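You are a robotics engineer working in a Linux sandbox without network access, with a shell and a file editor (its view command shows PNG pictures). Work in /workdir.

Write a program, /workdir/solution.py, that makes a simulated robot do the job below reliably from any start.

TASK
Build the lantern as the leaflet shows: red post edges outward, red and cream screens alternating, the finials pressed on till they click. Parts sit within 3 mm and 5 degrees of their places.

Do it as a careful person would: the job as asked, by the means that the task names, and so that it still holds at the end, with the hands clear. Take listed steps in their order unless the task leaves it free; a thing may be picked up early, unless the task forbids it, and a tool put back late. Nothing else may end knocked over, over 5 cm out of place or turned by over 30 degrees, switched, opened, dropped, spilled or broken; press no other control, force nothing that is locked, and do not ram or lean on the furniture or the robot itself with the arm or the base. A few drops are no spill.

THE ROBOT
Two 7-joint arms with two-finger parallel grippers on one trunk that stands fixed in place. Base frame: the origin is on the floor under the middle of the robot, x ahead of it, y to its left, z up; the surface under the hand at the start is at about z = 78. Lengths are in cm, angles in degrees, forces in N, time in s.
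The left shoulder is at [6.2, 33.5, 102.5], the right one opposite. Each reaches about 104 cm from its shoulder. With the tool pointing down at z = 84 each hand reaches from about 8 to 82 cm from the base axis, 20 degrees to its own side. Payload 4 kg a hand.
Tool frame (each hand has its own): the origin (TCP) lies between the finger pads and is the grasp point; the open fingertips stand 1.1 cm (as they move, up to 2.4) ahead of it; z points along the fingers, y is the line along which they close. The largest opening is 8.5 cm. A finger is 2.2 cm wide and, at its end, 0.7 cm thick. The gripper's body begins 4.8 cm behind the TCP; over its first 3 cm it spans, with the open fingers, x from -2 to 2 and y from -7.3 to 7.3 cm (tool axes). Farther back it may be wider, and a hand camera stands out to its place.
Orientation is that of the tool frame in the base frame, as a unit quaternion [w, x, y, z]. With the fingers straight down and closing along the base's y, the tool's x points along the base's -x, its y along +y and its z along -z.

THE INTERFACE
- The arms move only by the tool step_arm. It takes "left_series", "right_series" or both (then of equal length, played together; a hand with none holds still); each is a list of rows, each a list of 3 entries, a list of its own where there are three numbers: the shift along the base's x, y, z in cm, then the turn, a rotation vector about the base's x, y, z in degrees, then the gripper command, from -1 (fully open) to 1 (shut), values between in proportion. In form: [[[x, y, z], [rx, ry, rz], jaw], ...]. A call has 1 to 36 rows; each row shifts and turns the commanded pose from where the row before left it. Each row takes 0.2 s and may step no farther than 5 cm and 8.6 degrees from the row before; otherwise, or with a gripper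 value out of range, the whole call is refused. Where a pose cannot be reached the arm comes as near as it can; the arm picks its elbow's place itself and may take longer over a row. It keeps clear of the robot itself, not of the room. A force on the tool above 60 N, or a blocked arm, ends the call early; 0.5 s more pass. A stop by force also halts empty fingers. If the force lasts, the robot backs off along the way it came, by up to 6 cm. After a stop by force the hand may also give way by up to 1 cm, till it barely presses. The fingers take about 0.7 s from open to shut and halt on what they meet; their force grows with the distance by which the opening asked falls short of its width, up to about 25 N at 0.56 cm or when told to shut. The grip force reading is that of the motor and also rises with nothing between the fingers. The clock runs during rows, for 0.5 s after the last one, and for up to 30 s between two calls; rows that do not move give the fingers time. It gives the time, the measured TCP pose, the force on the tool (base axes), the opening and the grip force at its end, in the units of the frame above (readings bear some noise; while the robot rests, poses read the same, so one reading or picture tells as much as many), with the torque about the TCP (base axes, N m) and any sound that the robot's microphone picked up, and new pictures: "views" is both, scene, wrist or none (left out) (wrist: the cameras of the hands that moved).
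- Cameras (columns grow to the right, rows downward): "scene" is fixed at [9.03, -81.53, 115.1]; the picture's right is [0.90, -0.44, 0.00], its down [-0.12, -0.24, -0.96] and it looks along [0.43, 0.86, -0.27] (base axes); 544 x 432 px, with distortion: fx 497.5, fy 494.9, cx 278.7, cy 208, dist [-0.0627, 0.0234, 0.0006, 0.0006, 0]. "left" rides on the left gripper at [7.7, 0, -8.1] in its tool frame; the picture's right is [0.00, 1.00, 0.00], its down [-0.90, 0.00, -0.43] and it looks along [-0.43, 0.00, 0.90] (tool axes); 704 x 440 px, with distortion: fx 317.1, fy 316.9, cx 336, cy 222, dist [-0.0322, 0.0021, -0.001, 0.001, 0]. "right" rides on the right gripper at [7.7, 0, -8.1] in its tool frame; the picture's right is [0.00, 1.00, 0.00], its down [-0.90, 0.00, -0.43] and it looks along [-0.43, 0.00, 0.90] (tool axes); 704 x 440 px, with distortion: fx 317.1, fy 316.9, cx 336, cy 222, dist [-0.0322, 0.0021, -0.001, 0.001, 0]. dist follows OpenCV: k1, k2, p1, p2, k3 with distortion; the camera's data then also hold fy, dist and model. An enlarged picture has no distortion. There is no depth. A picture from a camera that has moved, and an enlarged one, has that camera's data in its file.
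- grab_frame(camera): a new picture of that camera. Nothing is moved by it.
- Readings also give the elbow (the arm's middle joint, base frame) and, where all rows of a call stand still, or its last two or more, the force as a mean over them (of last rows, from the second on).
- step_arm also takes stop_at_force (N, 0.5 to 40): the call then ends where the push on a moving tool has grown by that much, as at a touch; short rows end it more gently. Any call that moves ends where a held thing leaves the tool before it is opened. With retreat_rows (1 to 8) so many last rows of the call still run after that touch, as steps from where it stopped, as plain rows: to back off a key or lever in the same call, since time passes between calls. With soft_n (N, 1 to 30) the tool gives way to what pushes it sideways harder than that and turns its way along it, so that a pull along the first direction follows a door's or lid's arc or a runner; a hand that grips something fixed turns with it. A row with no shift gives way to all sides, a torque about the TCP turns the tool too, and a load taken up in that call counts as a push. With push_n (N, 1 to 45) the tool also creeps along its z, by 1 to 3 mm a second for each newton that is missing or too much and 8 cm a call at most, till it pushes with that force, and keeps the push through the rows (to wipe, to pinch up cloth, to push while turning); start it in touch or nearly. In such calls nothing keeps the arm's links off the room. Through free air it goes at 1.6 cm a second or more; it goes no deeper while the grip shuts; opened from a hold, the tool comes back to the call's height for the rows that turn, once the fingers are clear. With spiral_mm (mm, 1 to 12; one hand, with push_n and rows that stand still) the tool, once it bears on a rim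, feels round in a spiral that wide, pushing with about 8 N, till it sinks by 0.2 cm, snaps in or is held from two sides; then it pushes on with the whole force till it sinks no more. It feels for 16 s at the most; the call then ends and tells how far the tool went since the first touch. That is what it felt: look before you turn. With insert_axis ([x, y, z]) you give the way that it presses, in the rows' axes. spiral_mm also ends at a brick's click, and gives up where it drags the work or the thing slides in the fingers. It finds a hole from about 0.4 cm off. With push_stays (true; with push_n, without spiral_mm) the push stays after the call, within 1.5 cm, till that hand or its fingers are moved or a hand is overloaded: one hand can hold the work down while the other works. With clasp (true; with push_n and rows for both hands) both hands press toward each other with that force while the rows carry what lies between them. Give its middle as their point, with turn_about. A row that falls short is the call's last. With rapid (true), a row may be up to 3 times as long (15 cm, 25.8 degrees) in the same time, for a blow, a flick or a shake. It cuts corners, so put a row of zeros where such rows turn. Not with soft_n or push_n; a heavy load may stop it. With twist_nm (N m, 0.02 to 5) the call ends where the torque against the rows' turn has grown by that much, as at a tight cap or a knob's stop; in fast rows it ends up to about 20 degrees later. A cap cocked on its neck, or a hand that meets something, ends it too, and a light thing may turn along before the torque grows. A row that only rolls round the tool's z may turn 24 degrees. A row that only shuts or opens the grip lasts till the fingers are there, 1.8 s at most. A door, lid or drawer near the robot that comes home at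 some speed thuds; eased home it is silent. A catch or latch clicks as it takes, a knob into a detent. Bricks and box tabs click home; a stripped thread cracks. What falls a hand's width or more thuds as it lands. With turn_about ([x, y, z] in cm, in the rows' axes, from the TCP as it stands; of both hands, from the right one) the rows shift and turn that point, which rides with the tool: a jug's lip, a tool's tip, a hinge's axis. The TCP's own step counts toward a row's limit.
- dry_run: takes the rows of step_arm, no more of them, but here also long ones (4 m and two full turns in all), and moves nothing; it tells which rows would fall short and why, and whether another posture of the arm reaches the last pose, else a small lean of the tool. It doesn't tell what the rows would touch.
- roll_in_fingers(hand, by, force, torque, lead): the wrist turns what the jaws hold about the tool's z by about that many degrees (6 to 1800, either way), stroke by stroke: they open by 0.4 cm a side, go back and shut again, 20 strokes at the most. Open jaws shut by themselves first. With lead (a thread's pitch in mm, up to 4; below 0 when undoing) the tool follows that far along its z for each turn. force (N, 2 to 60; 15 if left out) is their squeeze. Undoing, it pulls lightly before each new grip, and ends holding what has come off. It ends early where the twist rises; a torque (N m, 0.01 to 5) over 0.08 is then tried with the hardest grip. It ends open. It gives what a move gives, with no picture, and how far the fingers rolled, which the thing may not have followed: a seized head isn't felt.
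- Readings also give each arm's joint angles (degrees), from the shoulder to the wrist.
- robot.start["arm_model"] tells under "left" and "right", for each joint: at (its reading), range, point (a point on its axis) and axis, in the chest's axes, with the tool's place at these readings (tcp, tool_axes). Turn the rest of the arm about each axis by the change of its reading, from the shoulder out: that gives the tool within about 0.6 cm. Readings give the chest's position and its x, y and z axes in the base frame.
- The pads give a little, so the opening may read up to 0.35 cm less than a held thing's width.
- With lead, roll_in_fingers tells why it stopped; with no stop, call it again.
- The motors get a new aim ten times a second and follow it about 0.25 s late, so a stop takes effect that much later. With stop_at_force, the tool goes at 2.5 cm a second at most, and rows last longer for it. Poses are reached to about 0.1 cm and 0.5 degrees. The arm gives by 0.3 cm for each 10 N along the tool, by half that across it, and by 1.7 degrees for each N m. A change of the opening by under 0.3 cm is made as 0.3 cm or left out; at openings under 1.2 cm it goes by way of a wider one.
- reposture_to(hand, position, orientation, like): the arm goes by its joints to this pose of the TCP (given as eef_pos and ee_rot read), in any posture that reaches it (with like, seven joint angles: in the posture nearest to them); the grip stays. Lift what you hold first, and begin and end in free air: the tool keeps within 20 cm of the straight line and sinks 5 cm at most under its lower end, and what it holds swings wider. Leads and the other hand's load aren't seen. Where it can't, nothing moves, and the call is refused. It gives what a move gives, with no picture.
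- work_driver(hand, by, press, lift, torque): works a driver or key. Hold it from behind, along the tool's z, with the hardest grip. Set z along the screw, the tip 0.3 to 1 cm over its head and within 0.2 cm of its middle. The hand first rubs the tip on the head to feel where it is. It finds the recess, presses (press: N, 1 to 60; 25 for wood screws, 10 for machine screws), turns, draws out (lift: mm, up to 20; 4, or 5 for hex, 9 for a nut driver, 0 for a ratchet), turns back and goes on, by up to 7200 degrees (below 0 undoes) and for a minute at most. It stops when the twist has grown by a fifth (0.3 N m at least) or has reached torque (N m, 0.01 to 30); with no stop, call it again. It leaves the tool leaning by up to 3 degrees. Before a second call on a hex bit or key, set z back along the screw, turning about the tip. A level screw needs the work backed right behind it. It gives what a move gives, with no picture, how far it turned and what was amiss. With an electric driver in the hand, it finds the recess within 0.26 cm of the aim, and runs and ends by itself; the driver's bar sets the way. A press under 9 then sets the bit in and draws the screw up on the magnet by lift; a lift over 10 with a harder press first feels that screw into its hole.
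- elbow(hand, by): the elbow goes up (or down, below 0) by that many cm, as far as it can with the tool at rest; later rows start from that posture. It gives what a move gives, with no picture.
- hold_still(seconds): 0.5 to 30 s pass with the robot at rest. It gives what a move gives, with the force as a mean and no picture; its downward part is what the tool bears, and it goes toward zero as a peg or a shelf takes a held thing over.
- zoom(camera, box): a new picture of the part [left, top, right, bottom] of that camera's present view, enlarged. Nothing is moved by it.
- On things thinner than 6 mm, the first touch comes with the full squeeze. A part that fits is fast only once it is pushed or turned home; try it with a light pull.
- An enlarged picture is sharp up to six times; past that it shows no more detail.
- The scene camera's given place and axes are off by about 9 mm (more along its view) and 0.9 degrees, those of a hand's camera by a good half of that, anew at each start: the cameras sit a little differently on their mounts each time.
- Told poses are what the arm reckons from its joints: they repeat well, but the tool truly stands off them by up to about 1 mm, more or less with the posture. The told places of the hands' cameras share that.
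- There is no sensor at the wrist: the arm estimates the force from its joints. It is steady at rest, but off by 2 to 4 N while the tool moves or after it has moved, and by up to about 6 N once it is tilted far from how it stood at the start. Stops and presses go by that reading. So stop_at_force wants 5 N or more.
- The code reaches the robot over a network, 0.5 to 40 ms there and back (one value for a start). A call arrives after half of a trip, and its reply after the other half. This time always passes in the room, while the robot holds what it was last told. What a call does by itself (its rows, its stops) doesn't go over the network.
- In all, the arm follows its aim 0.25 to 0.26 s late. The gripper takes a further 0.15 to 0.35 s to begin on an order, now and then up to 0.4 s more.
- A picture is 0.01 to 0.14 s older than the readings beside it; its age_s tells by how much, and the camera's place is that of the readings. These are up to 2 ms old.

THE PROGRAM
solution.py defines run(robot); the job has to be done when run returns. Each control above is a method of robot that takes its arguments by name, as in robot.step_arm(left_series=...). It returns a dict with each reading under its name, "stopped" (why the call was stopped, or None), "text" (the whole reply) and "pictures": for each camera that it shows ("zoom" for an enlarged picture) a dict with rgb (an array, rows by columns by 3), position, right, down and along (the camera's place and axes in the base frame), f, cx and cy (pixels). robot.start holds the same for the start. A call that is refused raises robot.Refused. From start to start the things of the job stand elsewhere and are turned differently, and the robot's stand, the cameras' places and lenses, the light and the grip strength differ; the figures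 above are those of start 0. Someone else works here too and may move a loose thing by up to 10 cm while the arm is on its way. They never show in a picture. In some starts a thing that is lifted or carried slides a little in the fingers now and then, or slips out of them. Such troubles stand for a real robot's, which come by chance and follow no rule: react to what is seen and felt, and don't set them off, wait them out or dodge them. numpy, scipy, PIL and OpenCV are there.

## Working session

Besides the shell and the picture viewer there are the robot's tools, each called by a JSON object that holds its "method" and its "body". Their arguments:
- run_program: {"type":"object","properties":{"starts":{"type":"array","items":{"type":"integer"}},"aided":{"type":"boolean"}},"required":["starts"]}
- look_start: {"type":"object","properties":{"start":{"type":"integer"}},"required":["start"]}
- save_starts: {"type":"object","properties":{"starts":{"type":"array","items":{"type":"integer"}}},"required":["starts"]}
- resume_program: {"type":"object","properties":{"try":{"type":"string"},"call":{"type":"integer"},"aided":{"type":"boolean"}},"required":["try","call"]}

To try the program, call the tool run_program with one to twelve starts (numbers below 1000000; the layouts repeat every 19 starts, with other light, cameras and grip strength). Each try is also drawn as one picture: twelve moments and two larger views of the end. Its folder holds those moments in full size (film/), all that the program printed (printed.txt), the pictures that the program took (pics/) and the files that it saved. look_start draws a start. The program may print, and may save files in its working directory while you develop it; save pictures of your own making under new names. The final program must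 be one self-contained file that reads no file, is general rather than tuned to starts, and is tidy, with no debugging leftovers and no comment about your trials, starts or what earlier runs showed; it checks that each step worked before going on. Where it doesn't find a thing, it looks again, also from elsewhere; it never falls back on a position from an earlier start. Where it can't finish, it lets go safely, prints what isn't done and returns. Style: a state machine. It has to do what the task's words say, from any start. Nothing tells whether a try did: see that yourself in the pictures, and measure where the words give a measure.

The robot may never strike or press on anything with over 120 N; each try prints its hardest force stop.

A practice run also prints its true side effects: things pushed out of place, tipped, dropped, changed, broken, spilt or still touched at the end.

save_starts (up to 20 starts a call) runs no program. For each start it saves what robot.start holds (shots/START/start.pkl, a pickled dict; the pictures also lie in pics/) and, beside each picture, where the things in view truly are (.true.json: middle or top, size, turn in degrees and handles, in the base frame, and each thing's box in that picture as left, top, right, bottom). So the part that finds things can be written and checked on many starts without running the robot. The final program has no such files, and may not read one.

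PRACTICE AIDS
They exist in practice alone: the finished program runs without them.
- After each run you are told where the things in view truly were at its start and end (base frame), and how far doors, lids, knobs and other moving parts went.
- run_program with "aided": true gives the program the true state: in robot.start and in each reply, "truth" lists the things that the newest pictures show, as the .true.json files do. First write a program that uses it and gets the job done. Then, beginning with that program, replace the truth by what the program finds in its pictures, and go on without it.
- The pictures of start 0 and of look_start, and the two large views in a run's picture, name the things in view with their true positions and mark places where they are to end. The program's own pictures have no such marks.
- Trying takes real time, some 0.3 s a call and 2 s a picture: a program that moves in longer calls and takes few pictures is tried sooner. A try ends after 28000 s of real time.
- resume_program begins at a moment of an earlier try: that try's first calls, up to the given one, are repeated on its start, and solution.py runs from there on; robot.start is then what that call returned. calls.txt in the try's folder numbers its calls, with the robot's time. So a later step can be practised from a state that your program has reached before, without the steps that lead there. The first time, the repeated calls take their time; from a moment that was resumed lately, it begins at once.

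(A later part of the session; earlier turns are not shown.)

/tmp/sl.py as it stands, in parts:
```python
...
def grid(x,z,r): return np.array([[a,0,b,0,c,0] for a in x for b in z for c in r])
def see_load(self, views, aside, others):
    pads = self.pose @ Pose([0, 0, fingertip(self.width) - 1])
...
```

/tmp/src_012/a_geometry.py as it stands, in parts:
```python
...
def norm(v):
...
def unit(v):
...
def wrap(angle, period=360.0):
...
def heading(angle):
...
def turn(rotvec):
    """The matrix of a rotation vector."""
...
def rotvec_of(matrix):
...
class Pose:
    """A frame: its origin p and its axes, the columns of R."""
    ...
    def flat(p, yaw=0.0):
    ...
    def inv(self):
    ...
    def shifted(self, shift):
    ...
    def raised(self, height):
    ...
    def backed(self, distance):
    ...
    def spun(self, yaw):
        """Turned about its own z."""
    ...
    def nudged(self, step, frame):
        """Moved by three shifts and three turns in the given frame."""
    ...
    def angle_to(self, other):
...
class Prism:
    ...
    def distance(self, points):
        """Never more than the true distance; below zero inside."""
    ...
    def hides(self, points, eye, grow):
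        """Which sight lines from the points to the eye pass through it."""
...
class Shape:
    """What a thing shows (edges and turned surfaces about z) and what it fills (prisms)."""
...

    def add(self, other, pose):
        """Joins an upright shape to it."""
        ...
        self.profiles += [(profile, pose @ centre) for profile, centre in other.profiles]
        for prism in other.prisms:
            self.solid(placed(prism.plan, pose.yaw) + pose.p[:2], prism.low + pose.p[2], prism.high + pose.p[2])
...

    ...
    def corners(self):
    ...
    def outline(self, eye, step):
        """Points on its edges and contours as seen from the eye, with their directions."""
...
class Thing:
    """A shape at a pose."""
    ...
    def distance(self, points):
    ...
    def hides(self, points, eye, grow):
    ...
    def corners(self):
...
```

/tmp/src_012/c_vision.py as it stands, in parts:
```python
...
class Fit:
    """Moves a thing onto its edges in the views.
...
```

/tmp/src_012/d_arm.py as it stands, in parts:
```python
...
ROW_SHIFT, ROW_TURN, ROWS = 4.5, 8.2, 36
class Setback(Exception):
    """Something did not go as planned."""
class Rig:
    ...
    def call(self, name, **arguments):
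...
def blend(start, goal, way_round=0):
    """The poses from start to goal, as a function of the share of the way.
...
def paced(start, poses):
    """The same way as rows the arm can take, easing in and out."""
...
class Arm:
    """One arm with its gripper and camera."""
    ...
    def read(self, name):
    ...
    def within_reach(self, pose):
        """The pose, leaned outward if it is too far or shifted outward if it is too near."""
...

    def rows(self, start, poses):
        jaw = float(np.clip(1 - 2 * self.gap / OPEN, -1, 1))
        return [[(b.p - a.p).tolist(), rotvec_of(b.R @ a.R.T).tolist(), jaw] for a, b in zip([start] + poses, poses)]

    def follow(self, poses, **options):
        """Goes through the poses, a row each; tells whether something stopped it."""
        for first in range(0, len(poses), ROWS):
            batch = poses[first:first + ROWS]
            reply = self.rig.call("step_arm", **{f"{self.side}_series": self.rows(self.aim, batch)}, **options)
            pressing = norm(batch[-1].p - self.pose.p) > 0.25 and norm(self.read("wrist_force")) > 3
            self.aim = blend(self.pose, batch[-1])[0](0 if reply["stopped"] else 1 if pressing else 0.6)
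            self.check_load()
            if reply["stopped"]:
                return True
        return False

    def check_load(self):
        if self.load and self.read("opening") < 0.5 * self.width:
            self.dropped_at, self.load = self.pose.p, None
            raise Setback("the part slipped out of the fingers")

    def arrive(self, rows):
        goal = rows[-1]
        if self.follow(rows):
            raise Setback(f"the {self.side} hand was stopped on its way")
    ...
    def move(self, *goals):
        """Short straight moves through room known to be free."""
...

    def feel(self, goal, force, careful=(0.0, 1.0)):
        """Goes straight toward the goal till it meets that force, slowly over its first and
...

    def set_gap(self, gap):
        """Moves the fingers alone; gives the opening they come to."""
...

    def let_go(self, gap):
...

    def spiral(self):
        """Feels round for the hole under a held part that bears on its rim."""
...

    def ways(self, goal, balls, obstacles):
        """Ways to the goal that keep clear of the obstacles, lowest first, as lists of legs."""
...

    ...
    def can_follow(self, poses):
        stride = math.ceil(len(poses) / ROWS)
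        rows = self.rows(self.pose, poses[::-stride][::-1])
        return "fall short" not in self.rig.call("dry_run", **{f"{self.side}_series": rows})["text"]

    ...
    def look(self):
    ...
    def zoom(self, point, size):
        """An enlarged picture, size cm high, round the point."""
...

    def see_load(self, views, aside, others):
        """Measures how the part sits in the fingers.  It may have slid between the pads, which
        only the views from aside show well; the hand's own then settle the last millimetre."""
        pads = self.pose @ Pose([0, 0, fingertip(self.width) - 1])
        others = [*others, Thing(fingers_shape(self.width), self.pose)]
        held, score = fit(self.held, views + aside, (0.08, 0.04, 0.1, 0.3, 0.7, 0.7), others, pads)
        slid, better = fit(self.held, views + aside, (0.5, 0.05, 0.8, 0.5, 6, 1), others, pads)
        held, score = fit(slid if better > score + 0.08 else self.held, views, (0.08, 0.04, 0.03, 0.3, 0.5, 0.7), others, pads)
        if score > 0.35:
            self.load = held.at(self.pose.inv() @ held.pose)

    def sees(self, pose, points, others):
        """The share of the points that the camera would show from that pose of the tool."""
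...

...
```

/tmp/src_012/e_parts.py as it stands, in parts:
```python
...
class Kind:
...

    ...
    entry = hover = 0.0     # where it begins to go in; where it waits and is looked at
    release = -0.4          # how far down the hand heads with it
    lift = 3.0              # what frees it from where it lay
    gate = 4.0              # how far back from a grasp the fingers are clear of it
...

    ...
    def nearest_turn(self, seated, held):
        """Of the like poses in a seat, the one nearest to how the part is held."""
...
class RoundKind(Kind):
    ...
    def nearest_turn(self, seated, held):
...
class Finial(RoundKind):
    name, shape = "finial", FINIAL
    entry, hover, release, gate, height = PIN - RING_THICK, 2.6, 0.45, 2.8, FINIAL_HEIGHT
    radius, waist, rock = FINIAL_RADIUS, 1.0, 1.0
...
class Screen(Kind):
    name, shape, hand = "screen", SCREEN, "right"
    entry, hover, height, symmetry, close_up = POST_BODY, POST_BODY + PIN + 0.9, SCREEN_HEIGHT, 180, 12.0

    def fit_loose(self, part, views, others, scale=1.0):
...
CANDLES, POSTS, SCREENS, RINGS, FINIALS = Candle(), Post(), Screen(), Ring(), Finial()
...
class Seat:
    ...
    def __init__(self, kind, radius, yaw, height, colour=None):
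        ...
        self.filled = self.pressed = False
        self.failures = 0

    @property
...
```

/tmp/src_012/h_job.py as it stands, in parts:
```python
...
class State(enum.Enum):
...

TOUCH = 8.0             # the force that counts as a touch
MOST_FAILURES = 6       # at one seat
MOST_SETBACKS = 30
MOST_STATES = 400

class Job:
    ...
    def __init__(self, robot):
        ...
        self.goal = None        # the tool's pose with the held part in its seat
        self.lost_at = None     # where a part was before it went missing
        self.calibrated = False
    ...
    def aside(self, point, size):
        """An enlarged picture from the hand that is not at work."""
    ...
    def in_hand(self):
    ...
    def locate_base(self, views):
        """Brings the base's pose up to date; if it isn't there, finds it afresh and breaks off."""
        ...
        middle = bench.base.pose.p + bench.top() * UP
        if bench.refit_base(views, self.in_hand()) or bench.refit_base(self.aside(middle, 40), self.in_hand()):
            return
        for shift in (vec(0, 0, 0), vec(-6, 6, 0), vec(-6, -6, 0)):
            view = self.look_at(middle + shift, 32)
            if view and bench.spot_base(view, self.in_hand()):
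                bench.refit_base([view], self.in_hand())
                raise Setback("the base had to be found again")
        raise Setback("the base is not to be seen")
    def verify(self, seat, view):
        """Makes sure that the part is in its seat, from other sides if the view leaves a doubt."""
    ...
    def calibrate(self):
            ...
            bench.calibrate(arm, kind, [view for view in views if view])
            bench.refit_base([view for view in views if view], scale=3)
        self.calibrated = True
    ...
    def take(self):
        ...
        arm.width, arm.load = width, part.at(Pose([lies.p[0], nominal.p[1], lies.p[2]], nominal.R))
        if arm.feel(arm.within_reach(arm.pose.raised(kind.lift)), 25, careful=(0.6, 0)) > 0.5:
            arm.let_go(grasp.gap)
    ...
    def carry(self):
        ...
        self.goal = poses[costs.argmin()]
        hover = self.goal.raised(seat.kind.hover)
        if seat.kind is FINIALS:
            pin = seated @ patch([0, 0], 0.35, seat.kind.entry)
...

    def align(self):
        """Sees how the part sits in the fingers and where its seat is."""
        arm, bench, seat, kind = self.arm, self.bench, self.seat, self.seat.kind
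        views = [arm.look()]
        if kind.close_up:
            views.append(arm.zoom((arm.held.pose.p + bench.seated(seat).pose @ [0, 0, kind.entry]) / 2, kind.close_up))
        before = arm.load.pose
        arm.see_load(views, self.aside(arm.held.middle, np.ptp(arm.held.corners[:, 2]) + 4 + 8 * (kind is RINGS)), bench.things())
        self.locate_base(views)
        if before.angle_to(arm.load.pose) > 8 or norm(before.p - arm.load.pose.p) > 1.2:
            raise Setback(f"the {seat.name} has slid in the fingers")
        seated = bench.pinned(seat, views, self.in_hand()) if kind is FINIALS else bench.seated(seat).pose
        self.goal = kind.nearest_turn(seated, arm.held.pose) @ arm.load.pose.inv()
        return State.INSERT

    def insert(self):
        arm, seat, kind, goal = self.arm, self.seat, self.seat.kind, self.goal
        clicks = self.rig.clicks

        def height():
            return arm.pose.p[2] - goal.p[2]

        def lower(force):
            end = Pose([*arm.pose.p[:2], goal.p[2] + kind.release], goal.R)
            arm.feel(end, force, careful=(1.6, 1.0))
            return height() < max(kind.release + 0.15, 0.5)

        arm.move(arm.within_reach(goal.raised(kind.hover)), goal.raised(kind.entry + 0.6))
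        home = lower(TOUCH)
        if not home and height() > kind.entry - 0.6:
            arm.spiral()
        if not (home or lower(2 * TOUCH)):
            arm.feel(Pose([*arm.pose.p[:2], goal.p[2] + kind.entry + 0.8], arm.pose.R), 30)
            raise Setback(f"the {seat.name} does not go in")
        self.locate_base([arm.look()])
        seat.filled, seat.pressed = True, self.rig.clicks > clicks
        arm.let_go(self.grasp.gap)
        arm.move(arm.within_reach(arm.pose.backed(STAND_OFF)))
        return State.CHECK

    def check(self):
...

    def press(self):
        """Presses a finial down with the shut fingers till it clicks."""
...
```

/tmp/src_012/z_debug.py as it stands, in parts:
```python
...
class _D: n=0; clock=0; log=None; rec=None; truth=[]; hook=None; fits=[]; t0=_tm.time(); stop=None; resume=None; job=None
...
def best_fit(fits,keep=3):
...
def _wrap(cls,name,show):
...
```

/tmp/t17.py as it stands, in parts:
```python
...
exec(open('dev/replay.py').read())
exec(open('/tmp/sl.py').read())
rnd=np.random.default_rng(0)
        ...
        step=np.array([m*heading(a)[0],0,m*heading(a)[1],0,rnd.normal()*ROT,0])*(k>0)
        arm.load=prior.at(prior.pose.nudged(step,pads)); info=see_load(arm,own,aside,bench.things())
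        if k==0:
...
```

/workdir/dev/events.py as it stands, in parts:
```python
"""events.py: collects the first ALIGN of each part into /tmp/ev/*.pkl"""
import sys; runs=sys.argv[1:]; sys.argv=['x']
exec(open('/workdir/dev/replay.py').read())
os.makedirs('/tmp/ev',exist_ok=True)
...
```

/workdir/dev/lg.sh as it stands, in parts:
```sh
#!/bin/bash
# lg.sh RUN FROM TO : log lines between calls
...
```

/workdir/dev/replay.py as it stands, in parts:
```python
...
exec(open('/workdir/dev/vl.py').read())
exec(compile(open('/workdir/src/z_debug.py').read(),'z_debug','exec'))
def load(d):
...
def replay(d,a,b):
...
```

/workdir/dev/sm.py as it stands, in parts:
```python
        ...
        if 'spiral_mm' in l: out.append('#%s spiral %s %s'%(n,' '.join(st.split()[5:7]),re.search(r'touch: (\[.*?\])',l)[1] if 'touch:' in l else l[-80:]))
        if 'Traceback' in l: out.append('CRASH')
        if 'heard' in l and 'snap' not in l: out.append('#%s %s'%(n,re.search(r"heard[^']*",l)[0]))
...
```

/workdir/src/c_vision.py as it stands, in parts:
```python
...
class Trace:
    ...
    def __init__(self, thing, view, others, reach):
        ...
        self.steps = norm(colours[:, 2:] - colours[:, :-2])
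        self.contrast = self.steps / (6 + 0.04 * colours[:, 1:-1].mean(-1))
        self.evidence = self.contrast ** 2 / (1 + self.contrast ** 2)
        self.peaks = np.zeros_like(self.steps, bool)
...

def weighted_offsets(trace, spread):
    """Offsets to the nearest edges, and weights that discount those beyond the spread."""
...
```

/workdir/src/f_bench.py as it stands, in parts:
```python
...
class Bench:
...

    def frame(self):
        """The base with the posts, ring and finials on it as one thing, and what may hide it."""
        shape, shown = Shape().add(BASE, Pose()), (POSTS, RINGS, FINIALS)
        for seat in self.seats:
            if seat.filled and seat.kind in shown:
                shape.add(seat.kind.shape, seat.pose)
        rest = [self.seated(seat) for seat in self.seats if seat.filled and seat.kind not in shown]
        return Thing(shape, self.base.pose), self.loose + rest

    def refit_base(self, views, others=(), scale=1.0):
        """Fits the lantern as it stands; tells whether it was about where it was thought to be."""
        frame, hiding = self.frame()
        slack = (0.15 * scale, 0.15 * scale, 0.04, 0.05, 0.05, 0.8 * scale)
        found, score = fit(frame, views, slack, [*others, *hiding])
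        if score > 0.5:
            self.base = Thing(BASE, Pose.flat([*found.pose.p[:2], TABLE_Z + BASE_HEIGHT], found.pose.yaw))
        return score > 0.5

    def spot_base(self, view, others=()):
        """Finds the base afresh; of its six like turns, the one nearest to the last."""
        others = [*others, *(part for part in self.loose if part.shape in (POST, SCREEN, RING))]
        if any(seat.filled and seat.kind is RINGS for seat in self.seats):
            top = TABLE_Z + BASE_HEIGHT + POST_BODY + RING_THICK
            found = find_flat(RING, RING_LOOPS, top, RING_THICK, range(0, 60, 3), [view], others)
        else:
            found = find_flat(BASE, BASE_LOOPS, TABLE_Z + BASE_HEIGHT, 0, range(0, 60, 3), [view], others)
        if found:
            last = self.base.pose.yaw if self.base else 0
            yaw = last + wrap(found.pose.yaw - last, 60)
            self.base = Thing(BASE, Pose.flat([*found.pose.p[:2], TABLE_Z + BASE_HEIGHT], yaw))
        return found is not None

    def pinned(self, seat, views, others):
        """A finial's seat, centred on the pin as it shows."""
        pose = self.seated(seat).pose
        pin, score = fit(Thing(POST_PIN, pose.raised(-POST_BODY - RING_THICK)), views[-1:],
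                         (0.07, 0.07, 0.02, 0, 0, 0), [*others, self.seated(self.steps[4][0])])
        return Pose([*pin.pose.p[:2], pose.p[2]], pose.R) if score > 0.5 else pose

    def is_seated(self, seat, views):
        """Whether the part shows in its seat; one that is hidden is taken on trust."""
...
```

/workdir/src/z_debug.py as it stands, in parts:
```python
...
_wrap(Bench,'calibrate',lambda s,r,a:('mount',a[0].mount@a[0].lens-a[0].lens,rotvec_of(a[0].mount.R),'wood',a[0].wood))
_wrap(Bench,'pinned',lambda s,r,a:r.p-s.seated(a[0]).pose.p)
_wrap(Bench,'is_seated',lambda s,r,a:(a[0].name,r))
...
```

```bash
cd /workdir && cp /tmp/src_012/c_vision.py src/c_vision.py && python3 - <<'EOF'
p='src/c_vision.py'; s=open(p).read()
s=s.replace('''        contrast = self.steps / (6 + 0.04 * colours[:, 1:-1].mean(-1))
        self.evidence = contrast ** 2 / (1 + contrast ** 2)''','''        self.contrast = self.steps / (6 + 0.04 * colours[:, 1:-1].mean(-1))
        self.evidence = self.contrast ** 2 / (1 + self.contrast ** 2)''')
s=s.replace('''def weighted_offsets(''','''def slides(shifts, turns=(0,)):
    """A grid of ways in which a part may move between the pads, as steps in the tool's axes."""
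    return np.array([(x, 0, z, 0, angle, 0) for x in shifts for z in shifts for angle in turns])


def slide_merits(thing, blurs, others, pads, steps):
    """How well the views, each good to its blur, show a held part after each of the steps.

    Only edges that such steps shift count, strong ones most, and each view has about the same
    say however few of them it shows.
    """
    merits = np.zeros(len(steps))
    reach = 0.3 + np.abs(steps).max(0) @ [1, 0, 0.5, 0, 0.2, 0]
    for trace in traces_of(thing, list(blurs), others, reach):
        jacobian = trace.jacobian(pads.R, pads.p)
        weights = np.minimum(norm(jacobian * [2, 0, 2, 0, 12, 0]) / trace.scale, 1) ** 2
        some = np.flatnonzero(weights > 0.05)
        some = some[::1 + len(some) // 120]
        if len(some):
            blur = max(1.0, blurs[trace.view] * trace.scale)
            bell = -0.5 * (np.arange(-int(2.5 * blur), int(2.5 * blur) + 1) / blur) ** 2
            strength = (trace.peaks * trace.contrast ** 2 / (9 + trace.contrast ** 2))[some]
            ridge = np.exp(ndimage.grey_dilation(np.log(strength + 1e-4), structure=bell[None], mode="constant", cval=-9))
            columns = np.clip(np.rint(jacobian[some] @ steps.T).astype(int) + trace.half, 0, 2 * trace.half)
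            merits += weights[some] @ np.take_along_axis(ridge, columns, 1) / (weights[some].sum() + 3)
    return merits


def sweep(thing, view, others):
    """Slides and turns an upright thing over the table; gives it at the places where the view
    shows its edges best."""
    cell, count = 0.5, 24
    light = cv2.GaussianBlur(np.log(view.rgb + 12), (0, 0), max(0.8, 0.3 * cell * view.scale(thing.middle)))
    down, right = (slope.mean(-1) for slope in np.gradient(light, axis=(0, 1)))
    slope = np.float32(np.stack([right, down, 0 * down], -1) / np.hypot(np.hypot(right, down), 0.03)[..., None])
    shifts = np.array([(x, y, 0) for x, y in itertools.product(cell * np.arange(-count, count + 1), repeat=2)])
    yaws, scores = np.arange(-30, 30, 3), []
    for yaw in yaws:
        turned = thing.at(thing.pose.spun(yaw))
        points, tangents = thing.shape.outline(turned.pose.inv() @ view.eye, 0.6)
        points, tangents = turned.pose @ points, tangents @ turned.pose.R.T
        some = np.flatnonzero(~turned.hides(points, view.eye, -0.03))
        some = some[::1 + len(some) // 220]
        places = points[some] + shifts[:, None]
        pixels = view.project(places)
        along = unit(view.project(places + 0.05 * tangents[some]) - pixels)
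        found = view.sample(pixels, slope)
        across = np.abs(found[..., 0] * along[..., 1] - found[..., 1] * along[..., 0])
        lengthwise = np.abs((found[..., :2] * along).sum(-1))
        scores.append(((across - lengthwise) * view.contains(pixels)).mean(1))
    best = np.max(scores, axis=0).reshape(2 * count + 1, -1)
    peaks = np.flatnonzero(best == ndimage.maximum_filter(best, 3))
    finds = [thing.at(thing.pose.spun(yaws[np.argmax(scores, axis=0)[k]]).shifted(shifts[k]))
             for k in peaks[np.argsort(-best.ravel()[peaks])]]
    return [find for find in finds if all(other.distance(find.pose.p) > 7 for other in others)][:6]


def weighted_offsets(''')
open(p,'w').write(s)

p='src/d_arm.py'; s=open(p).read()
a=s.index('    def rows(self, start, poses):'); b=s.index('    def check_load(self):')
s=s[:a]+'''    def rows(self, start, poses):
        """Rows through the poses, as finely as the arm takes them, and the pose where they end."""
        rows, jaw = [], float(np.clip(1 - 2 * self.gap / OPEN, -1, 1))
        for pose in poses:
            shift, spin = (pose.p - start.p).round(2), rotvec_of(pose.R @ start.R.T).round(1)
            start = Pose(start.p + shift, turn(spin) @ start.R)
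            rows.append([shift.tolist(), spin.tolist(), jaw])
        return rows, start

    def follow(self, poses, **options):
        """Goes through the poses, a row each; tells whether something stopped it."""
        if norm(poses[0].p - self.aim.p) > ROW_SHIFT or poses[0].angle_to(self.aim) > ROW_TURN:
            poses = paced(self.aim, poses[:1]) + poses[1:]
        for first in range(0, len(poses), ROWS):
            rows, end = self.rows(self.aim, poses[first:first + ROWS])
            stopped = self.rig.call("step_arm", **{f"{self.side}_series": rows}, **options)["stopped"]
            far, pressing = norm(end.p - self.pose.p) > 0.25, norm(self.read("wrist_force")) > 3
            self.aim = blend(self.pose, end)[0](0 if stopped else 0.85 if not far else 1 if pressing else 0.5)
            self.check_load()
            if stopped:
                return True
        return False

'''+s[b:]
a=s.index('    def feel(self'); b=s.index('    def set_gap(self')
s=s[:a]+'''    def feel(self, goal, force, careful=(0.0, 1.0), pace=0.2):
        """Goes straight toward the goal till it meets that force, in rows of that pace over its
        first and last stretch; gives the distance left."""
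        start = self.aim if norm(self.aim.p - self.pose.p) < 0.25 else self.pose
        at, length = blend(start, goal)[0], max(norm(goal.p - start.p), 1e-3)
        marks = [0.0]
        while marks[-1] < length:
            fast = min(1.0, length - careful[1] - marks[-1]) if marks[-1] >= careful[0] else 0
            marks.append(marks[-1] + max(pace, fast))
        self.follow([at(min(mark / length, 1)) for mark in marks[1:]], stop_at_force=force)
        return float((goal.p - self.pose.p) @ (goal.p - start.p)) / length

'''+s[b:]
a=s.index('    def spiral(self'); b=s.index('    def ways(self')
s=s[:a]+s[b:]
s=s.replace("rows = self.rows(self.pose, poses[::-stride][::-1])","rows = self.rows(self.pose, poses[::-stride][::-1])[0]")
a=s.index('    def see_load(self'); b=s.index('    def sees(self')
s=s[:a]+'''    def see_load(self, views, aside, others, felt):
        """Measures how the part sits in the fingers.  Whether it has slid is judged from all
        views, but not its height where that was felt; the hand's own settle the last millimetre."""
        held, pads = self.held, self.pose @ Pose([0, 0, fingertip(self.width) - 1])
        others = [*others, Thing(fingers_shape(self.width), self.pose)]
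        steps = slides(np.arange(-0.95, 0.96, 0.05), (0, -1.2, 1.2, -2.5, 2.5, -4, 4, -6, 6))
        far, rise, angle = norm(steps[:, :3]), steps[:, :3] @ pads.R[2], np.abs(steps[:, 4])
        doubt = (0.08 if felt else 0.25) * (1 - np.exp(-0.5 * (far / 0.14) ** 2)) + 0.05 * far ** 2
        doubt += 0.25 * (angle > 0) + 0.02 * angle + felt * np.minimum(8 * rise ** 2, 0.5)
        blurs = {**dict.fromkeys(views, 0.06), **dict.fromkeys(aside, 0.13)}
        step = steps[np.argmax(slide_merits(held, blurs, others, pads, steps) - doubt)]
        held = held.at(held.pose.nudged(step, pads))
        held = fit(held, views, (0.015, 0.05, 0.015, 0.2, 0.05, 0.5), others, pads)[0]
        steps = slides(np.arange(-0.12, 0.125, 0.01))
        merits = slide_merits(held, dict.fromkeys(views, 0.025), others, pads, steps)
        step = steps[np.argmax(merits - steps ** 2 @ [3, 0, 12, 0, 0, 0])]
        self.load = held.at(self.pose.inv() @ held.pose.nudged(step, pads))

'''+s[b:]
open(p,'w').write(s)
s=open('/tmp/t17.py').read()
s=s.replace("exec(open('/tmp/sl.py').read())","ROT=float(os.environ.get('ROT',0)); FELT=int(os.environ.get('FELT',0)); Arm.see_load=Arm.see_load.__closure__[0].cell_contents if callable(Arm.see_load.__closure__[0].cell_contents) else Arm.see_load.__closure__[1].cell_contents")
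s=s.replace("info=see_load(arm,own,aside,bench.things())","info=''; arm.see_load(own,aside,bench.things(),bool(FELT and k))")
s=s.replace("        arm.load=prior.at(prior.pose.nudged(step,pads));","        if FELT and k: step[:3]=np.array([np.sign(step[0])*m,0,0]) if abs(arm.pose.R[2,2])>.9 else step[:3]; step[:3]+=ref.p-prior.pose.p\n        arm.load=prior.at(prior.pose.nudged(step,pads));")
open('/tmp/t17.py','w').write(s)
EOF
f(){ sed 's/ r *-\?\.[0-9]//g; s/ok | ok/okok/g; s/  */ /g'; }
time ( (python3 /tmp/t17.py screen 0 1 3; python3 /tmp/t17.py ring 0 1 3;python3 /tmp/t17.py candle 0 1 3) > /tmp/o1.txt 2>&1 & (python3 /tmp/t17.py post 0 2 3;python3 /tmp/t17.py finial 0 1 3) > /tmp/o2.txt 2>&1; wait); cat /tmp/o1.txt /tmp/o2.txt | f
```

```text
t10_219_ d -3 -0 -3 T -2 -4 -2 | okok | ok
t10_241_ d -5 -3 -5 T -2 5 -4 | okok | ok
t10_262_ d 0 3 0 T -3 -1 2 | okok | ok
t10_282_ d 0 3 -5 T -3 6 -5 | okok | ok
t10_303_ d -2 1 8 T -6 2 14 | okok | ok
t10_324_ d -0 1 0 T 1 -5 1 | okok | ok
t3_295_s d -4 -14 5 T -8 -12 0 | ok | 13 -57 | ok
t6_227_s d -4 -7 1 T -9 -8 0 | okok | ok
t6_249_s d -4 -10 -9 T-10 -14 -6 | okok | ok
t6_270_s d-11 -11 -0 T -9 -10 1 | 40 -6 | 41 -9 | 38 1 
t6_290_s d -5 -6 -5 T -7 -6 -3 | okok | ok
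t6_311_s d 1 -10 -5 T -9 -9 -5 | okok | ok
t7_218_s d-25 -8 7 T-10 -8 3 | okok | 9 -46 
t7_239_s d 6 -11 -40 T 7 -6 -44 | okok | ok
t7_260_s d -2 -9 -1 T -9 -7 -3 | 31 60 | ok | 62 -113 
t7_281_s d 28 -10 1 r 1.2 T 10 -8 -2 | -6 22 r-1.2 | 5 -45 r-1.2 | 4 -44 r-1.2 
t7_302_s d -3 -9 -16 T -5 -7 -8 | 11 -52 | okok
t7_323_s d -3 -6 4 T-11 -7 6 | ok | 27 13 | ok
t8_228_s d -9 -2 -5 T -7 4 -8 | ok | 17 -71 | -13 53 
t8_250_s d -8 5 57 T -7 6 -1 | okok | 43 -81 
t9_201_s d-31 -14 -16 T -1 -15 -13 | 15 -63 | ok | 16 -60 
t10_347_ d 11 0 -6 T 4 4 -7 | okok | ok
t7_342_r d -7 -12 9 T-12 -15 4 | okok | ok
t10_071_ d 5 -5 -2 T 3 -0 -8 | okok | ok
t3_149_c d -7 -3 -4 T-26 1 -7 | 11 -25 | ok | 12 -27 
t4_058_c d -1 2 -8 T-15 -0 -15 | okok | ok
t6_073_c d -5 2 -2 T-14 4 -1 | okok | ok
t7_073_c d -2 0 1 T-20 4 -3 | okok | 11 -30 
t8_082_c d -9 5 1 T-21 5 -2 | okok | ok
t9_056_c d -7 -5 -4 T -8 -5 -0 | okok | ok
t10_095_ d 0 -0 -2 T 1 -3 -6 | okok | ok
t10_137_ d 11 5 -3 T 8 2 -5 | 13 61 | okok
t10_177_ d -5 -6 -2 T 5 -3 0 | -11 36 | 11 -31 | 13 -39 
t3_171_p d 3 -1 -29 T -9 -4 -6 | -27 68 | okok
t3_213_p d -2 1 3 T-14 -1 -0 | 8 61 | ok | 12 -32 
t3_253_p d 2 2 -4 T -7 1 -7 | ok | 9 -9 | 10 -9 
t4_080_p d -3 1 3 T 5 1 0 | ok | 16 -50 | 15 -41 
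t4_120_p d -4 5 3 T 2 2 5 | okok | ok
t4_160_p d -5 3 -4 T 0 -3 -2 | ok | -13 50 | ok
t6_095_p d -1 8 -1 T -3 -3 -3 | okok | 40 18 
t6_136_p d 2 -3 -5 T -2 -1 -4 | -21 67 | 3 22 | 17 -59 
t6_180_p d -4 -4 -7 T -2 -2 -1 | 19 -66 | 17 -49 | 13 -44 
t7_094_p d 6 1 -8 T 4 -3 -11 | ok | -6 25 | ok
t7_135_p d -3 -3 -5 T -5 -5 -2 | okok | ok
t7_176_p d -1 0 -6 T -4 -3 -11 | 13 60 | -11 29 | 15 -51 
t8_103_p d-11 6 1 T-10 6 36 | 34 38 | 16 -46 | 16 -45 
t8_144_p d -0 1 -3 T 4 10 -2 | 19 -60 | -10 34 | ok
t8_186_p d 0 -3 -0 T 1 8 2 | -8 24 | 31 23 | ok
t9_077_p d 1 -4 -6 T-14 -7 -11 | okok | -12 54 
t9_118_p d 5 0 -5 T-13 1 -5 | okok | ok
t9_158_p d 1 1 -4 T -3 11 -4 | 9 -13 | ok | 14 -35 
t10_369_ d -1 0 -1 T- | okok | ok
t10_390_ d -6 -1 -0 T- | -18 26 | -13 18 | -8 9 
t10_411_ d -5 1 0 T- | okok | ok
t10_444_ d -6 -1 3 T- | -17 23 | okok
t10_485_ d -2 -4 -3 T- | okok | ok
t10_518_ d -0 -2 5 T -7 -6 11 | ok | -68 81 | -50 59 
t7_364_f d -5 -5 -5 T- | -19 30 | 9 -14 | 14 -20 
t7_385_f d -1 -2 -0 T- | ok | -24 43 | -8 11 
t7_410_f d -0 1 -10 T- | -21 31 | okok
t7_443_f d 3 2 -12 T- | okok | ok
t7_476_f d 2 -0 -13 T- | -39 69 | ok | 10 -17 
t7_509_f d 1 -2 -11 T-17 3 -5 | 8 -11 | ok | -21 32 
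real	0m50.520s
user	1m39.417s
sys	0m0.719s
```

```bash
cd /workdir && python3 - <<'EOF'
p='src/d_arm.py'; s=open(p).read()
a=s.index('    def see_load(self'); b=s.index('        held = held.at(held.pose.nudged(step, pads))')
s=s[:a]+'''    def see_load(self, views, aside, others):
        """Measures how the part sits in the fingers.  The hand's own views show whether it has
        slid sideways; whether it has slid up or down or turned is judged only with views from aside."""
        held, pads = self.held, self.pose @ Pose([0, 0, fingertip(self.width) - 1])
        others = [*others, Thing(fingers_shape(self.width), self.pose)]
        steps = slides(np.arange(-0.95, 0.96, 0.05), (0, -1.2, 1.2, -2.5, 2.5, -4, 4, -6, 6) if aside else (0,))
        far, rise, angle = norm(steps[:, :3]), steps[:, :3] @ pads.R[2], np.abs(steps[:, 4])
        doubt = 0.1 * (1 - np.exp(-0.5 * (far / 0.14) ** 2)) + 0.1 * far ** 2 + 0.15 * (angle > 0) + 0.02 * angle
        doubt += np.minimum(15 * rise ** 2, 0.15 if aside else 3)
        blurs = {**dict.fromkeys(views, 0.06), **dict.fromkeys(aside, 0.13)}
        step = steps[np.argmax(slide_merits(held, blurs, others, pads, steps) - doubt)]
'''+s[b:]
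s=s.replace("step = steps[np.argmax(merits - steps ** 2 @ [3, 0, 12, 0, 0, 0])]","step = steps[np.argmax(merits - 3 * norm(steps) ** 2 - 30 * (steps[:, :3] @ pads.R[2]) ** 2)]")
open(p,'w').write(s)
s=open('/tmp/t17.py').read()
s=s.replace("arm.see_load(own,aside,bench.things(),bool(FELT and k))","arm.see_load(own,aside if not FELT and k else [],bench.things())")
s=s.replace("step[:3]=np.array([np.sign(step[0])*m,0,0]) if abs(arm.pose.R[2,2])>.9 else step[:3];","step[:3]=np.sign(step[0])*m*unit(np.cross(arm.pose.R[2],[0,1,0]));")
open('/tmp/t17.py','w').write(s)
EOF
f(){ sed 's/ r *-\?\.[0-9]//g; s/ok | ok/okok/g; s/  */ /g; s/ | okok | ok$/ +/' | paste - - ; }
export FELT=1; time ( (python3 /tmp/t17.py screen 0 1 3; python3 /tmp/t17.py ring 0 1 3;python3 /tmp/t17.py candle 0 1 3) > /tmp/o1.txt 2>&1 & (python3 /tmp/t17.py post 0 1 3;python3 /tmp/t17.py finial 0 1 3) > /tmp/o2.txt 2>&1; wait); cat /tmp/o1.txt /tmp/o2.txt | f
```

```text
t10_219_ d -6 -0 -0 T -5 -4 1 +	t10_241_ d -5 -3 -5 T -2 5 -4 +
t10_262_ d 0 3 0 T -3 -1 2 +	t10_282_ d 0 3 -5 T -3 6 -5 +
t10_303_ d 1 1 5 T -3 2 11 +	t10_324_ d -0 1 0 T 1 -5 1 +
t3_295_s d -3 -14 1 T -7 -12 -4 +	t6_227_s d -4 -7 1 T -9 -8 0 | ok | 46 0 | 48 -0 
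t6_249_s d -7 -10 -4 T-13 -14 -1 +	t6_270_s d-11 -11 -0 T -9 -10 1 | 40 -0 | 39 -0 | 38 -0 
t6_290_s d -7 -6 -0 T -9 -6 2 | 77 -0 | okok	t6_311_s d 1 -10 -5 T -9 -9 -5 | okok | 26 0 
t7_218_s d-25 -8 7 T-10 -8 3 +	t7_239_s d-17 -12 -1 T-17 -7 -5 | ok | 46 0 | 44 0 
t7_260_s d -1 -9 -0 T -9 -7 -2 +	t7_281_s d 1 -10 1 T -5 -8 -2 +
t7_302_s d -6 -9 -6 T -7 -8 2 +	t7_323_s d -1 -6 -1 T-10 -7 1 | ok | 25 -1 | ok
t8_228_s d-10 -2 0 T -8 4 -3 +	t8_250_s d 21 4 1 T 22 5 -57 +
t9_201_s d-36 -14 -0 T -6 -16 2 +	t10_347_ d 9 0 -3 T 2 4 -4 +
t7_342_r d -4 -11 3 T -8 -13 -2 +	t10_071_ d 1 -5 3 T -1 0 -3 +
t3_149_c d -9 -2 -0 T-28 2 -3 +	t4_058_c d -1 2 -8 T-15 -0 -15 +
t6_073_c d -7 2 0 T-16 4 2 +	t7_073_c d -2 0 1 T-20 4 -3 +
t8_082_c d-13 5 2 T-25 5 -1 +	t9_056_c d -9 -5 -3 T-11 -4 1 +
t10_095_ d 0 -0 -2 T 1 -3 -6 +	t10_116_ d 4 -5 -1 T 0 2 1 +
t10_137_ d 11 5 -1 T 8 2 -3 +	t10_157_ d 0 -2 -2 T -0 2 -4 +
t10_177_ d -5 -6 -2 T 5 -3 0 +	t10_197_ d 2 3 -0 T -0 3 -1 +
t3_171_p d -7 -2 1 T-19 -5 24 | okok | 47 -0 	t3_192_p d 3 1 -1 T-10 -3 -1 +
t3_213_p d -1 1 0 T-13 -1 -4 +	t3_233_p d 2 -2 -1 T -9 1 -7 +
t3_253_p d -1 2 -2 T-11 1 -4 +	t3_273_p d 3 -6 -1 T-10 -6 3 +
t4_080_p d -2 1 -0 T 7 1 -3 | okok | -56 1 	t4_100_p d 1 -1 -0 T 4 16 -4 +
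t4_120_p d -0 5 -3 T 5 2 -1 +	t4_140_p d 4 -2 -2 T -4 -7 -7 +
t4_160_p d -5 3 -4 T 0 -3 -2 +	t4_213_p d 3 2 -0 T -0 -5 2 +
t6_095_p d -1 8 -1 T -3 -3 -3 +	t6_116_p d -5 1 -0 T -3 5 -3 +
t6_136_p d 0 -2 -2 T -4 -1 -1 +	t6_159_p d -3 -1 -1 T -8 6 14 +
t6_180_p d -6 -4 2 T -3 -2 -3 +	t6_202_p d 6 0 1 T -9 -0 1 +
t7_094_p d 6 1 -3 T 4 -3 -6 +	t7_115_p d 8 3 0 T -6 1 -6 +
t7_135_p d -7 -3 0 T-10 -5 4 +	t7_156_p d -0 -7 -3 T-11 -12 -3 +
t7_176_p d -5 1 -1 T -9 -3 -6 +	t7_196_p d 2 6 -0 T-11 1 -2 +
t8_103_p d-11 6 1 T-10 6 36 | ok | -17 1 | ok	t8_123_p d -5 3 -1 T-11 6 -11 +
t8_144_p d -1 1 -2 T 3 10 -1 +	t8_165_p d 2 -8 -1 T 1 -4 -5 +
t8_186_p d 0 -3 -0 T 1 8 2 +	t8_206_p d 5 6 -7 T 7 8 -10 +
t9_077_p d 1 -4 0 T-14 -7 -5 +	t9_098_p d -2 -0 -1 T -9 -7 -4 +
t9_118_p d 3 0 -0 T-15 1 0 +	t9_138_p d 5 -5 -3 T -9 -2 -10 +
t9_158_p d 2 1 -0 T -2 11 0 +	t9_178_p d 3 -2 0 T 1 -3 -1 +
t10_369_ d -1 0 -1 T- +	t10_390_ d -6 -1 -0 T- +
t10_411_ d -5 1 0 T- +	t10_444_ d -4 -1 1 T- +
t10_485_ d -5 -4 1 T- +	t10_518_ d -0 -2 5 T -7 -6 11 +
t7_364_f d -5 -5 -5 T- +	t7_385_f d -1 -2 -0 T- +
t7_410_f d -4 1 -5 T- +	t7_443_f d -1 2 -7 T- +
t7_476_f d -5 0 -1 T- +	t7_509_f d -6 -2 -0 T-24 3 6 +
real	0m59.912s
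user	1m54.012s
sys	0m0.427s
```

```bash
cd /workdir && dev/lg.sh 012_start7 516 531 260; dev/lg.sh 012_start6 202 209 230 | grep "step"
```

```text
  #516 t729 step l 1  [42.88, 4.12, 96.5] F [-0.4, 3.5, 1.8] o 2.72 
  #517 t731 step l 4  [38.43, -0.08, 100.0] F [-0.1, 2.8, 1.2] o 2.72 
== CHECK #517 t731 real1119 finial@120 
      is_seated [0.58] ('finial', True_)
== NEXT #519 t731 real1121 finial@120 
== PRESS #519 t731 real1121 finial@0 
  #521 t733 step l 10  [57.42, 1.21, 103.54] F [-2.5, 1.5, -0.3] o 0.0 
      refit_base [0.66] (True, 'BASE [49.58 -0.51 80.7 ] az12 ln0.0 ERR[-0.12 -0.01  0.05] tyaw12.0 ttilt0')
      is_seated [0.79] ('finial', True_)
  #523 t735 step l 4  [57.38, 1.2, 99.49] F [-0.6, 0.9, 2.8] o 0.0 
  #524 t738 step l 13 f22 [57.57, 1.07, 98.59] F [0.9, 0.6, 21.1] o 0.0 ['heard: snap']
  #525 t739 step l 3  [57.29, 1.2, 101.15] F [0.4, 1.5, 1.8] o 0.0 
== NEXT #525 t739 real1133 finial@0 
== PRESS #525 t739 real1133 finial@60 
  #527 t741 step l 5  [52.03, 7.12, 103.53] F [0.6, 1.5, 1.2] o 0.0 
      refit_base [0.67] (True, 'BASE [49.66 -0.5  80.7 ] az12 ln0.0 ERR[-0.04  0.    0.05] tyaw12.0 ttilt0')
      is_seated [0.75] ('finial', True_)
  #529 t742 step l 4  [52.06, 7.21, 99.5] F [0.2, 0.9, 2.7] o 0.0 
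  #530 t746 step l 13 f22 [52.2, 6.94, 98.57] F [-1.4, 3.3, 23.8] o 0.0 ['heard: snap']
  #531 t747 step l 3  [52.07, 7.06, 101.09] F [0.4, 0.9, 1.1] o 0.0 
== NEXT #531 t747 real1143 finial@60 
== PRESS #531 t747 real1143 finial@120 
  #202 t305 step l 24  [42.43, -1.96, 94.06] F [1.9, -1.8, 0.3] o 1.72 
  #206 t307 step l 4  [42.56, -1.62, 93.24] F [2.0, -1.2, 1.6] o 1.72 
  #207 t309 step l 13 f8.0 [42.54, -1.63, 93.01] F [1.1, -0.6, 1.4] o 1.72 STOP5
  #208 t314 step l 1 {'push_n': 12, 'spiral_mm': 3} [42.39, -1.85, 91.6] F [1.2, -1.2, 1.9] o 1.72 ['the left tool went since the first touch: [-0.14, -0.17, -1.41]', 'stopped in row 1 (left hand): it sank and bears again, or is h
  #209 t316 step l 5 f16.0 [42.39, -1.89, 91.6] F [-0.5, 1.6, 16.4] o 1.72 
```

```bash
cd /workdir && python3 - <<'EOF'
def sub(s,a,b,new):
    i=s.index(a); j=s.index(b,i); return s[:i]+new+s[j:]
p='src/a_geometry.py'; s=open(p).read()
s=sub(s,'    def add(self, other, pose):','        for prism in other.prisms:','''    def add(self, other, pose, shown=True):
        """Joins an upright shape to it, or only what that fills."""
        if shown:
            self.edges += [(pose @ a, pose @ b) for a, b in other.edges]
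            self.profiles += [(profile, pose @ centre) for profile, centre in other.profiles]
''')
open(p,'w').write(s)

p='src/e_parts.py'; s=open(p).read()
s=s.replace('''    release = -0.4          # how far down the hand heads with it
''','''    approach = 0.9          # from how far over the entry it may meet something
    release = -0.4          # how far down the hand heads with it
    home = 0.75             # under this height it is in
    stand_back = 0.0        # how far beside its seat it is looked at, for a plain background
''')
s=s.replace("    entry, hover, release, gate, height = PIN - RING_THICK, 2.6, 0.45, 2.8, FINIAL_HEIGHT","    entry, hover, release, home, gate, height = PIN - RING_THICK, 2.6, 0.4, 0.6, 2.8, FINIAL_HEIGHT")
s=s.replace("    entry, hover, height, symmetry, close_up = POST_BODY, POST_BODY + PIN + 0.9, SCREEN_HEIGHT, 180, 12.0\n","    entry, hover, height, symmetry, close_up = POST_BODY, POST_BODY + PIN + 1.1, SCREEN_HEIGHT, 180, 12.0\n    approach, home, stand_back = PIN + 0.9, 1.0, 1.2\n")
s=s.replace("        self.failures = 0\n","        self.failures = self.misses = 0\n")
open(p,'w').write(s)

p='src/f_bench.py'; s=open(p).read()
s=sub(s,'    def frame(self):','    def pinned(self','''    def frame(self):
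        """The lantern as one thing.  The screens have play, so they only hide."""
        shape = Shape().add(BASE, Pose())
        for seat in self.seats:
            if seat.filled:
                shape.add(seat.kind.shape, seat.pose, seat.kind in (POSTS, RINGS, FINIALS))
        return Thing(shape, self.base.pose)

    def set_base(self, pose):
        """Notes the base's pose; of its six like turns, the one nearest to the last."""
        last = self.base.pose.yaw if self.base else 0
        self.base = Thing(BASE, Pose.flat([*pose.p[:2], TABLE_Z + BASE_HEIGHT], last + wrap(pose.yaw - last, 60)))

    def refit_base(self, views, others=(), least=0.5):
        """Fits the lantern as it stands; tells whether it was about where it was thought to be."""
        frame, others = self.frame(), [*others, *self.loose]
        found, score = fit(frame, views, (0.15, 0.15, 0.04, 0.05, 0.05, 0.8), others)
        if score < 0.62:
            fits = [Fit(frame.at(frame.pose.spun(yaw)), views, (0.5, 0.5, 0.04, 0.05, 0.05, 1.5), others)
                    for yaw in (0, -3, 3)]
            moved, better = best_fit(fits, 2)
            found, score = (moved, better) if better > score + 0.03 else (found, score)
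        if score > least:
            self.set_base(found.pose)
        return score > least

    def spot_base(self, view, others=()):
        """Finds the base afresh, with whatever stands on it."""
        others, trays = [*others, *self.loose], list(self.trays.values())
        if self.base:
            fits = [Fit(each, [view], (0.4, 0.4, 0.04, 0.05, 0.05, 1.8), others) for each in sweep(self.frame(), view, trays)]
            found, score = best_fit(fits) if fits else (None, 0)
            if score > 0.5:
                self.set_base(found.pose)
                return True
        found = find_flat(BASE, BASE_LOOPS, TABLE_Z + BASE_HEIGHT, 0, range(0, 60, 3), [view], others)
        if found and all(tray.distance(found.pose.p) > 7 for tray in trays):
            self.set_base(found.pose)
            return True
        return False

''')
open(p,'w').write(s)

p='src/h_job.py'; s=open(p).read()
s=s.replace("bench.refit_base([view for view in views if view], scale=3)","bench.refit_base([view for view in views if view])")
s=s.replace("MOST_SETBACKS = 30\n","MOST_MISSES = 18        # tries in which a part comes down beside its seat\nMOST_SETBACKS = 30\n").replace("MOST_STATES = 400","MOST_STATES = 450")
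s=s.replace("TOUCH = 8.0             # the force that counts as a touch\n","TOUCH = 8.0             # the force that counts as a touch\nLIGHT_TOUCH = 6.0\n")
s=s.replace("        self.lost_at = None     # where","        self.taken = None       # the held part as it was taken, in the tool's frame\n        self.sunk = 0.0         # how far it has been felt to have slid down since\n        self.askew = False      # whether it has jammed\n        self.lost_at = None     # where",1)
s=s.replace('''        if bench.refit_base(views, self.in_hand()) or bench.refit_base(self.aside(middle, 40), self.in_hand()):
            return
''','''        if bench.refit_base(views, self.in_hand()):
            return
        if bench.refit_base(self.aside(middle, 40), self.in_hand()):
            bench.refit_base(views, self.in_hand(), least=0.35)
            return
''')
s=s.replace("                bench.refit_base([view], self.in_hand())\n                raise Setback(\"the base had to be found again\")","                raise Setback(\"the base had to be found again\")")
s=s.replace("        if arm.feel(arm.within_reach(arm.pose.raised(kind.lift)), 25","        self.taken, self.sunk, self.askew = arm.load, 0.0, False\n        if arm.feel(arm.within_reach(arm.pose.raised(kind.lift)), 25")
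s=s.replace("        hover = self.goal.raised(seat.kind.hover)\n","        hover = self.goal.raised(seat.kind.hover).shifted(-seat.kind.stand_back * self.goal.R[:, 0])\n")
s=sub(s,'    def align(self):','    def press(self):','''    def align(self):
        """Sees how the part sits in the fingers and where its seat is."""
        arm, bench, seat, kind = self.arm, self.bench, self.seat, self.seat.kind
        arm.load = self.taken.at(self.taken.pose.shifted(-self.sunk * arm.pose.R[2]))
        views, aside = [arm.look()], []
        if kind.close_up:
            views.append(arm.zoom((arm.held.pose.p + bench.seated(seat).pose @ [0, 0, kind.entry]) / 2, kind.close_up))
        if self.askew or seat.misses % 4 == 3:
            aside = self.aside(arm.held.middle, np.ptp(arm.held.corners[:, 2]) + 4 + 8 * (kind is RINGS))
        arm.see_load(views, aside, bench.things())
        self.locate_base(views)
        seated = bench.pinned(seat, views, self.in_hand()) if kind is FINIALS else bench.seated(seat).pose
        tries = max(seat.misses - 1, 0)
        dither = 0.075 * math.sqrt(tries) * heading(137.5 * tries)
        self.goal = kind.nearest_turn(seated, arm.held.pose).shifted(dither) @ arm.load.pose.inv()
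        return State.INSERT

    def lower(self, height, force, **manner):
        """Lowers the part to that height over its seat or till it meets the force; gives its height.

        A small error in the hand's turn is left as it is and made up for at the part's foot.
        """
        arm, goal = self.arm, self.goal
        if arm.aim.angle_to(goal) < 0.6 and arm.pose.angle_to(goal) < 1:
            goal = Pose(goal.p + (goal.R - arm.pose.R) @ arm.load.pose.p, arm.aim.R)
        arm.feel(goal.raised(height), force, **manner)
        return arm.pose.p[2] - goal.p[2]

    def insert(self):
        arm, seat, kind = self.arm, self.seat, self.seat.kind
        clicks, inside = self.rig.clicks, max(kind.entry - 0.9, kind.release)
        arm.move(arm.within_reach(self.goal.raised(kind.hover)))
        self.lower(kind.entry + kind.approach - 0.1, TOUCH)
        height = self.lower(inside, LIGHT_TOUCH, careful=(4, 0), pace=0.15)
        if inside + 0.15 < height and self.ledge() is None:
            height = self.lower(inside, TOUCH, careful=(4, 0), pace=0.15)
        for force in (TOUCH, 2 * TOUCH):
            if kind.release + 0.15 < height < max(inside + 0.15, kind.home) and (force == TOUCH or height > kind.home):
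                height = self.lower(kind.release, force, careful=(0.4, 1.4))
        if height > kind.home:
            return self.withdraw()
        self.locate_base([arm.look()])
        if norm((arm.held.pose.p - self.bench.seated(seat).pose.p)[:2]) > 0.6:
            return self.withdraw()
        seat.filled, seat.pressed = True, self.rig.clicks > clicks
        arm.let_go(self.grasp.gap)
        arm.move(arm.within_reach(arm.pose.backed(STAND_OFF)))
        return State.CHECK

    def ledge(self):
        """How far the part must have slid down if it now bears on its seat's rim or a pin's top;
        None if it is near neither."""
        seat, kind = self.seat, self.seat.kind
        height = (self.arm.pose @ self.taken.pose).p[2] - self.bench.seated(seat).pose.p[2]
        sunk = min((height - level for level in (kind.entry, kind.entry + PIN * (kind is SCREENS))), key=abs)
        return sunk if abs(sunk - self.sunk) < 0.95 else None

    def withdraw(self):
        """Notes what stopped the part and lifts it for another try."""
        arm, seat, sunk = self.arm, self.seat, self.ledge()
        self.sunk, self.askew = (self.sunk, True) if sunk is None else (sunk, self.askew)
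        seat.misses += 1
        clear = self.goal.p[2] + seat.kind.entry + seat.kind.approach + max(self.sunk, 0)
        arm.feel(arm.pose.raised(max(clear - arm.pose.p[2], 0.5)), 30, careful=(0.4, 0))
        if seat.misses > MOST_MISSES:
            raise Setback(f"the {seat.name} does not go in")
        return State.CARRY

    def check(self):
        self.verify(self.seat, self.arm.look())
        return State.NEXT

''')
open(p,'w').write(s)

p='src/z_debug.py'; s=open(p).read()
s=s.replace("_wrap(Bench,'pinned'","_wrap(Job,'withdraw',lambda s,r,a:'MISS %d sunk %.2f askew %s'%(s.seat.misses,s.sunk,s.askew))\n_wrap(Job,'lower',lambda s,r,a:'h %.2f foot %s'%(r,(s.arm.held.pose.p-s.bench.seated(s.seat).pose.p)[:2]))\n_wrap(Bench,'pinned'")
open(p,'w').write(s)
s=open('dev/sm.py').read()
s=s.replace("        if 'Traceback'","        if 'MISS' in l: out.append('#%s %s %s'%(n,' '.join(st.split()[5:7]),l[l.index('MISS'):]))\n        if 'Traceback'")
open('dev/sm.py','w').write(s)
EOF
cat > /tmp/t20.py <<'EOF'
import sys; A=sys.argv[1:]; sys.argv=['x']
exec(open('dev/replay.py').read())
import time
rnd=np.random.default_rng(0); out=[]
for path in sorted(glob.glob('/tmp/ev/*.pkl'))[int(A[0])::int(A[1])]:
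    job,own,aside=event(path); arm,bench=job.arm,job.bench
    _D.fits=[]; ok=bench.refit_base(own,job.in_hand()); s0=_D.fits[0]; ref=bench.base.pose; r=[]
    bench.base=Thing(BASE,ref.spun(rnd.uniform(-4,4)).shifted(rnd.uniform(.3,.9)*heading(rnd.uniform(0,360))))
    ok=bench.refit_base(own,job.in_hand()); r.append('%d %.2f'%(ok,norm(bench.base.pose.p-ref.p)))
    bench.base=Thing(BASE,ref.spun(rnd.uniform(-20,20)).shifted(rnd.uniform(3,9)*heading(rnd.uniform(0,360))))
    ok=bench.refit_base(own,job.in_hand()); r.append('false!' if ok else '')
    t=time.time(); ok=bench.spot_base(own[0],job.in_hand()); r.append('%d %.2f %s'%(ok,norm(bench.base.pose.p-ref.p),max(_D.fits)))
    print(path[17:-4].replace('rt','')[:10],s0,' | '.join(r),'%.1fs'%(time.time()-t),flush=True)
EOF
(python3 /tmp/t20.py 0 6 > /tmp/o1.txt 2>&1 & python3 /tmp/t20.py 3 6 > /tmp/o2.txt 2>&1; wait); cat /tmp/o1.txt /tmp/o2.txt | paste - -
```

```text
10_071_can 0.91 1 0.01 |  | 1 0.02 0.93 1.9s	10_197_pos 0.78 1 0.00 |  | 1 0.01 0.78 3.5s
10_324_scr 0.75 1 0.00 |  | 1 0.23 0.55 3.2s	10_485_fin 0.71 1 0.01 |  | 1 0.02 0.68 3.7s
3_233_post 0.64 1 0.00 |  | 1 0.10 0.69 4.9s	4_100_post 0.75 1 0.01 |  | 1 0.05 0.81 2.5s
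6_095_post 0.73 1 0.01 |  | 1 0.05 0.85 1.6s	6_227_scre 0.63 1 0.02 |  | 1 0.03 0.69 3.1s
7_094_post 0.7 1 0.01 |  | 1 0.03 0.72 1.6s	7_218_scre 0.74 1 0.01 |  | 1 0.02 0.77 4.0s
7_342_ring 0.75 1 0.01 |  | 1 0.00 0.74 3.4s	7_509_fini 0.73 1 0.01 |  | 1 0.04 0.73 4.0s
8_186_post 0.72 1 0.00 |  | 1 0.02 0.69 3.3s	9_098_post 0.64 1 0.01 |  | 1 0.08 0.74 1.7s
10_137_pos 0.8 1 0.02 |  | 1 0.04 0.76 2.7s	10_262_scr 0.79 1 0.00 |  | 1 0.00 0.82 3.8s
10_390_fin 0.73 1 0.01 |  | 1 0.02 0.7 3.1s	3_171_post 0.68 1 0.04 |  | 1 0.10 0.75 1.8s
3_295_scre 0.68 1 0.01 |  | 1 0.04 0.7 3.6s	4_160_post 0.73 1 0.04 |  | 1 0.03 0.74 4.1s
6_159_post 0.66 1 0.00 |  | 1 0.02 0.68 3.1s	6_290_scre 0.63 1 0.00 |  | 1 0.04 0.63 3.1s
7_156_post 0.65 1 0.00 |  | 1 0.15 0.65 4.7s	7_281_scre 0.73 1 0.01 |  | 1 0.00 0.75 3.5s
7_410_fini 0.66 1 0.01 |  | 1 0.05 0.67 3.3s	8_123_post 0.71 1 0.01 |  | 1 0.11 0.8 3.8s
8_250_scre 0.72 1 0.00 |  | 1 0.01 0.75 2.9s	9_158_post 0.73 1 0.00 |  | 1 0.02 0.71 2.5s
```

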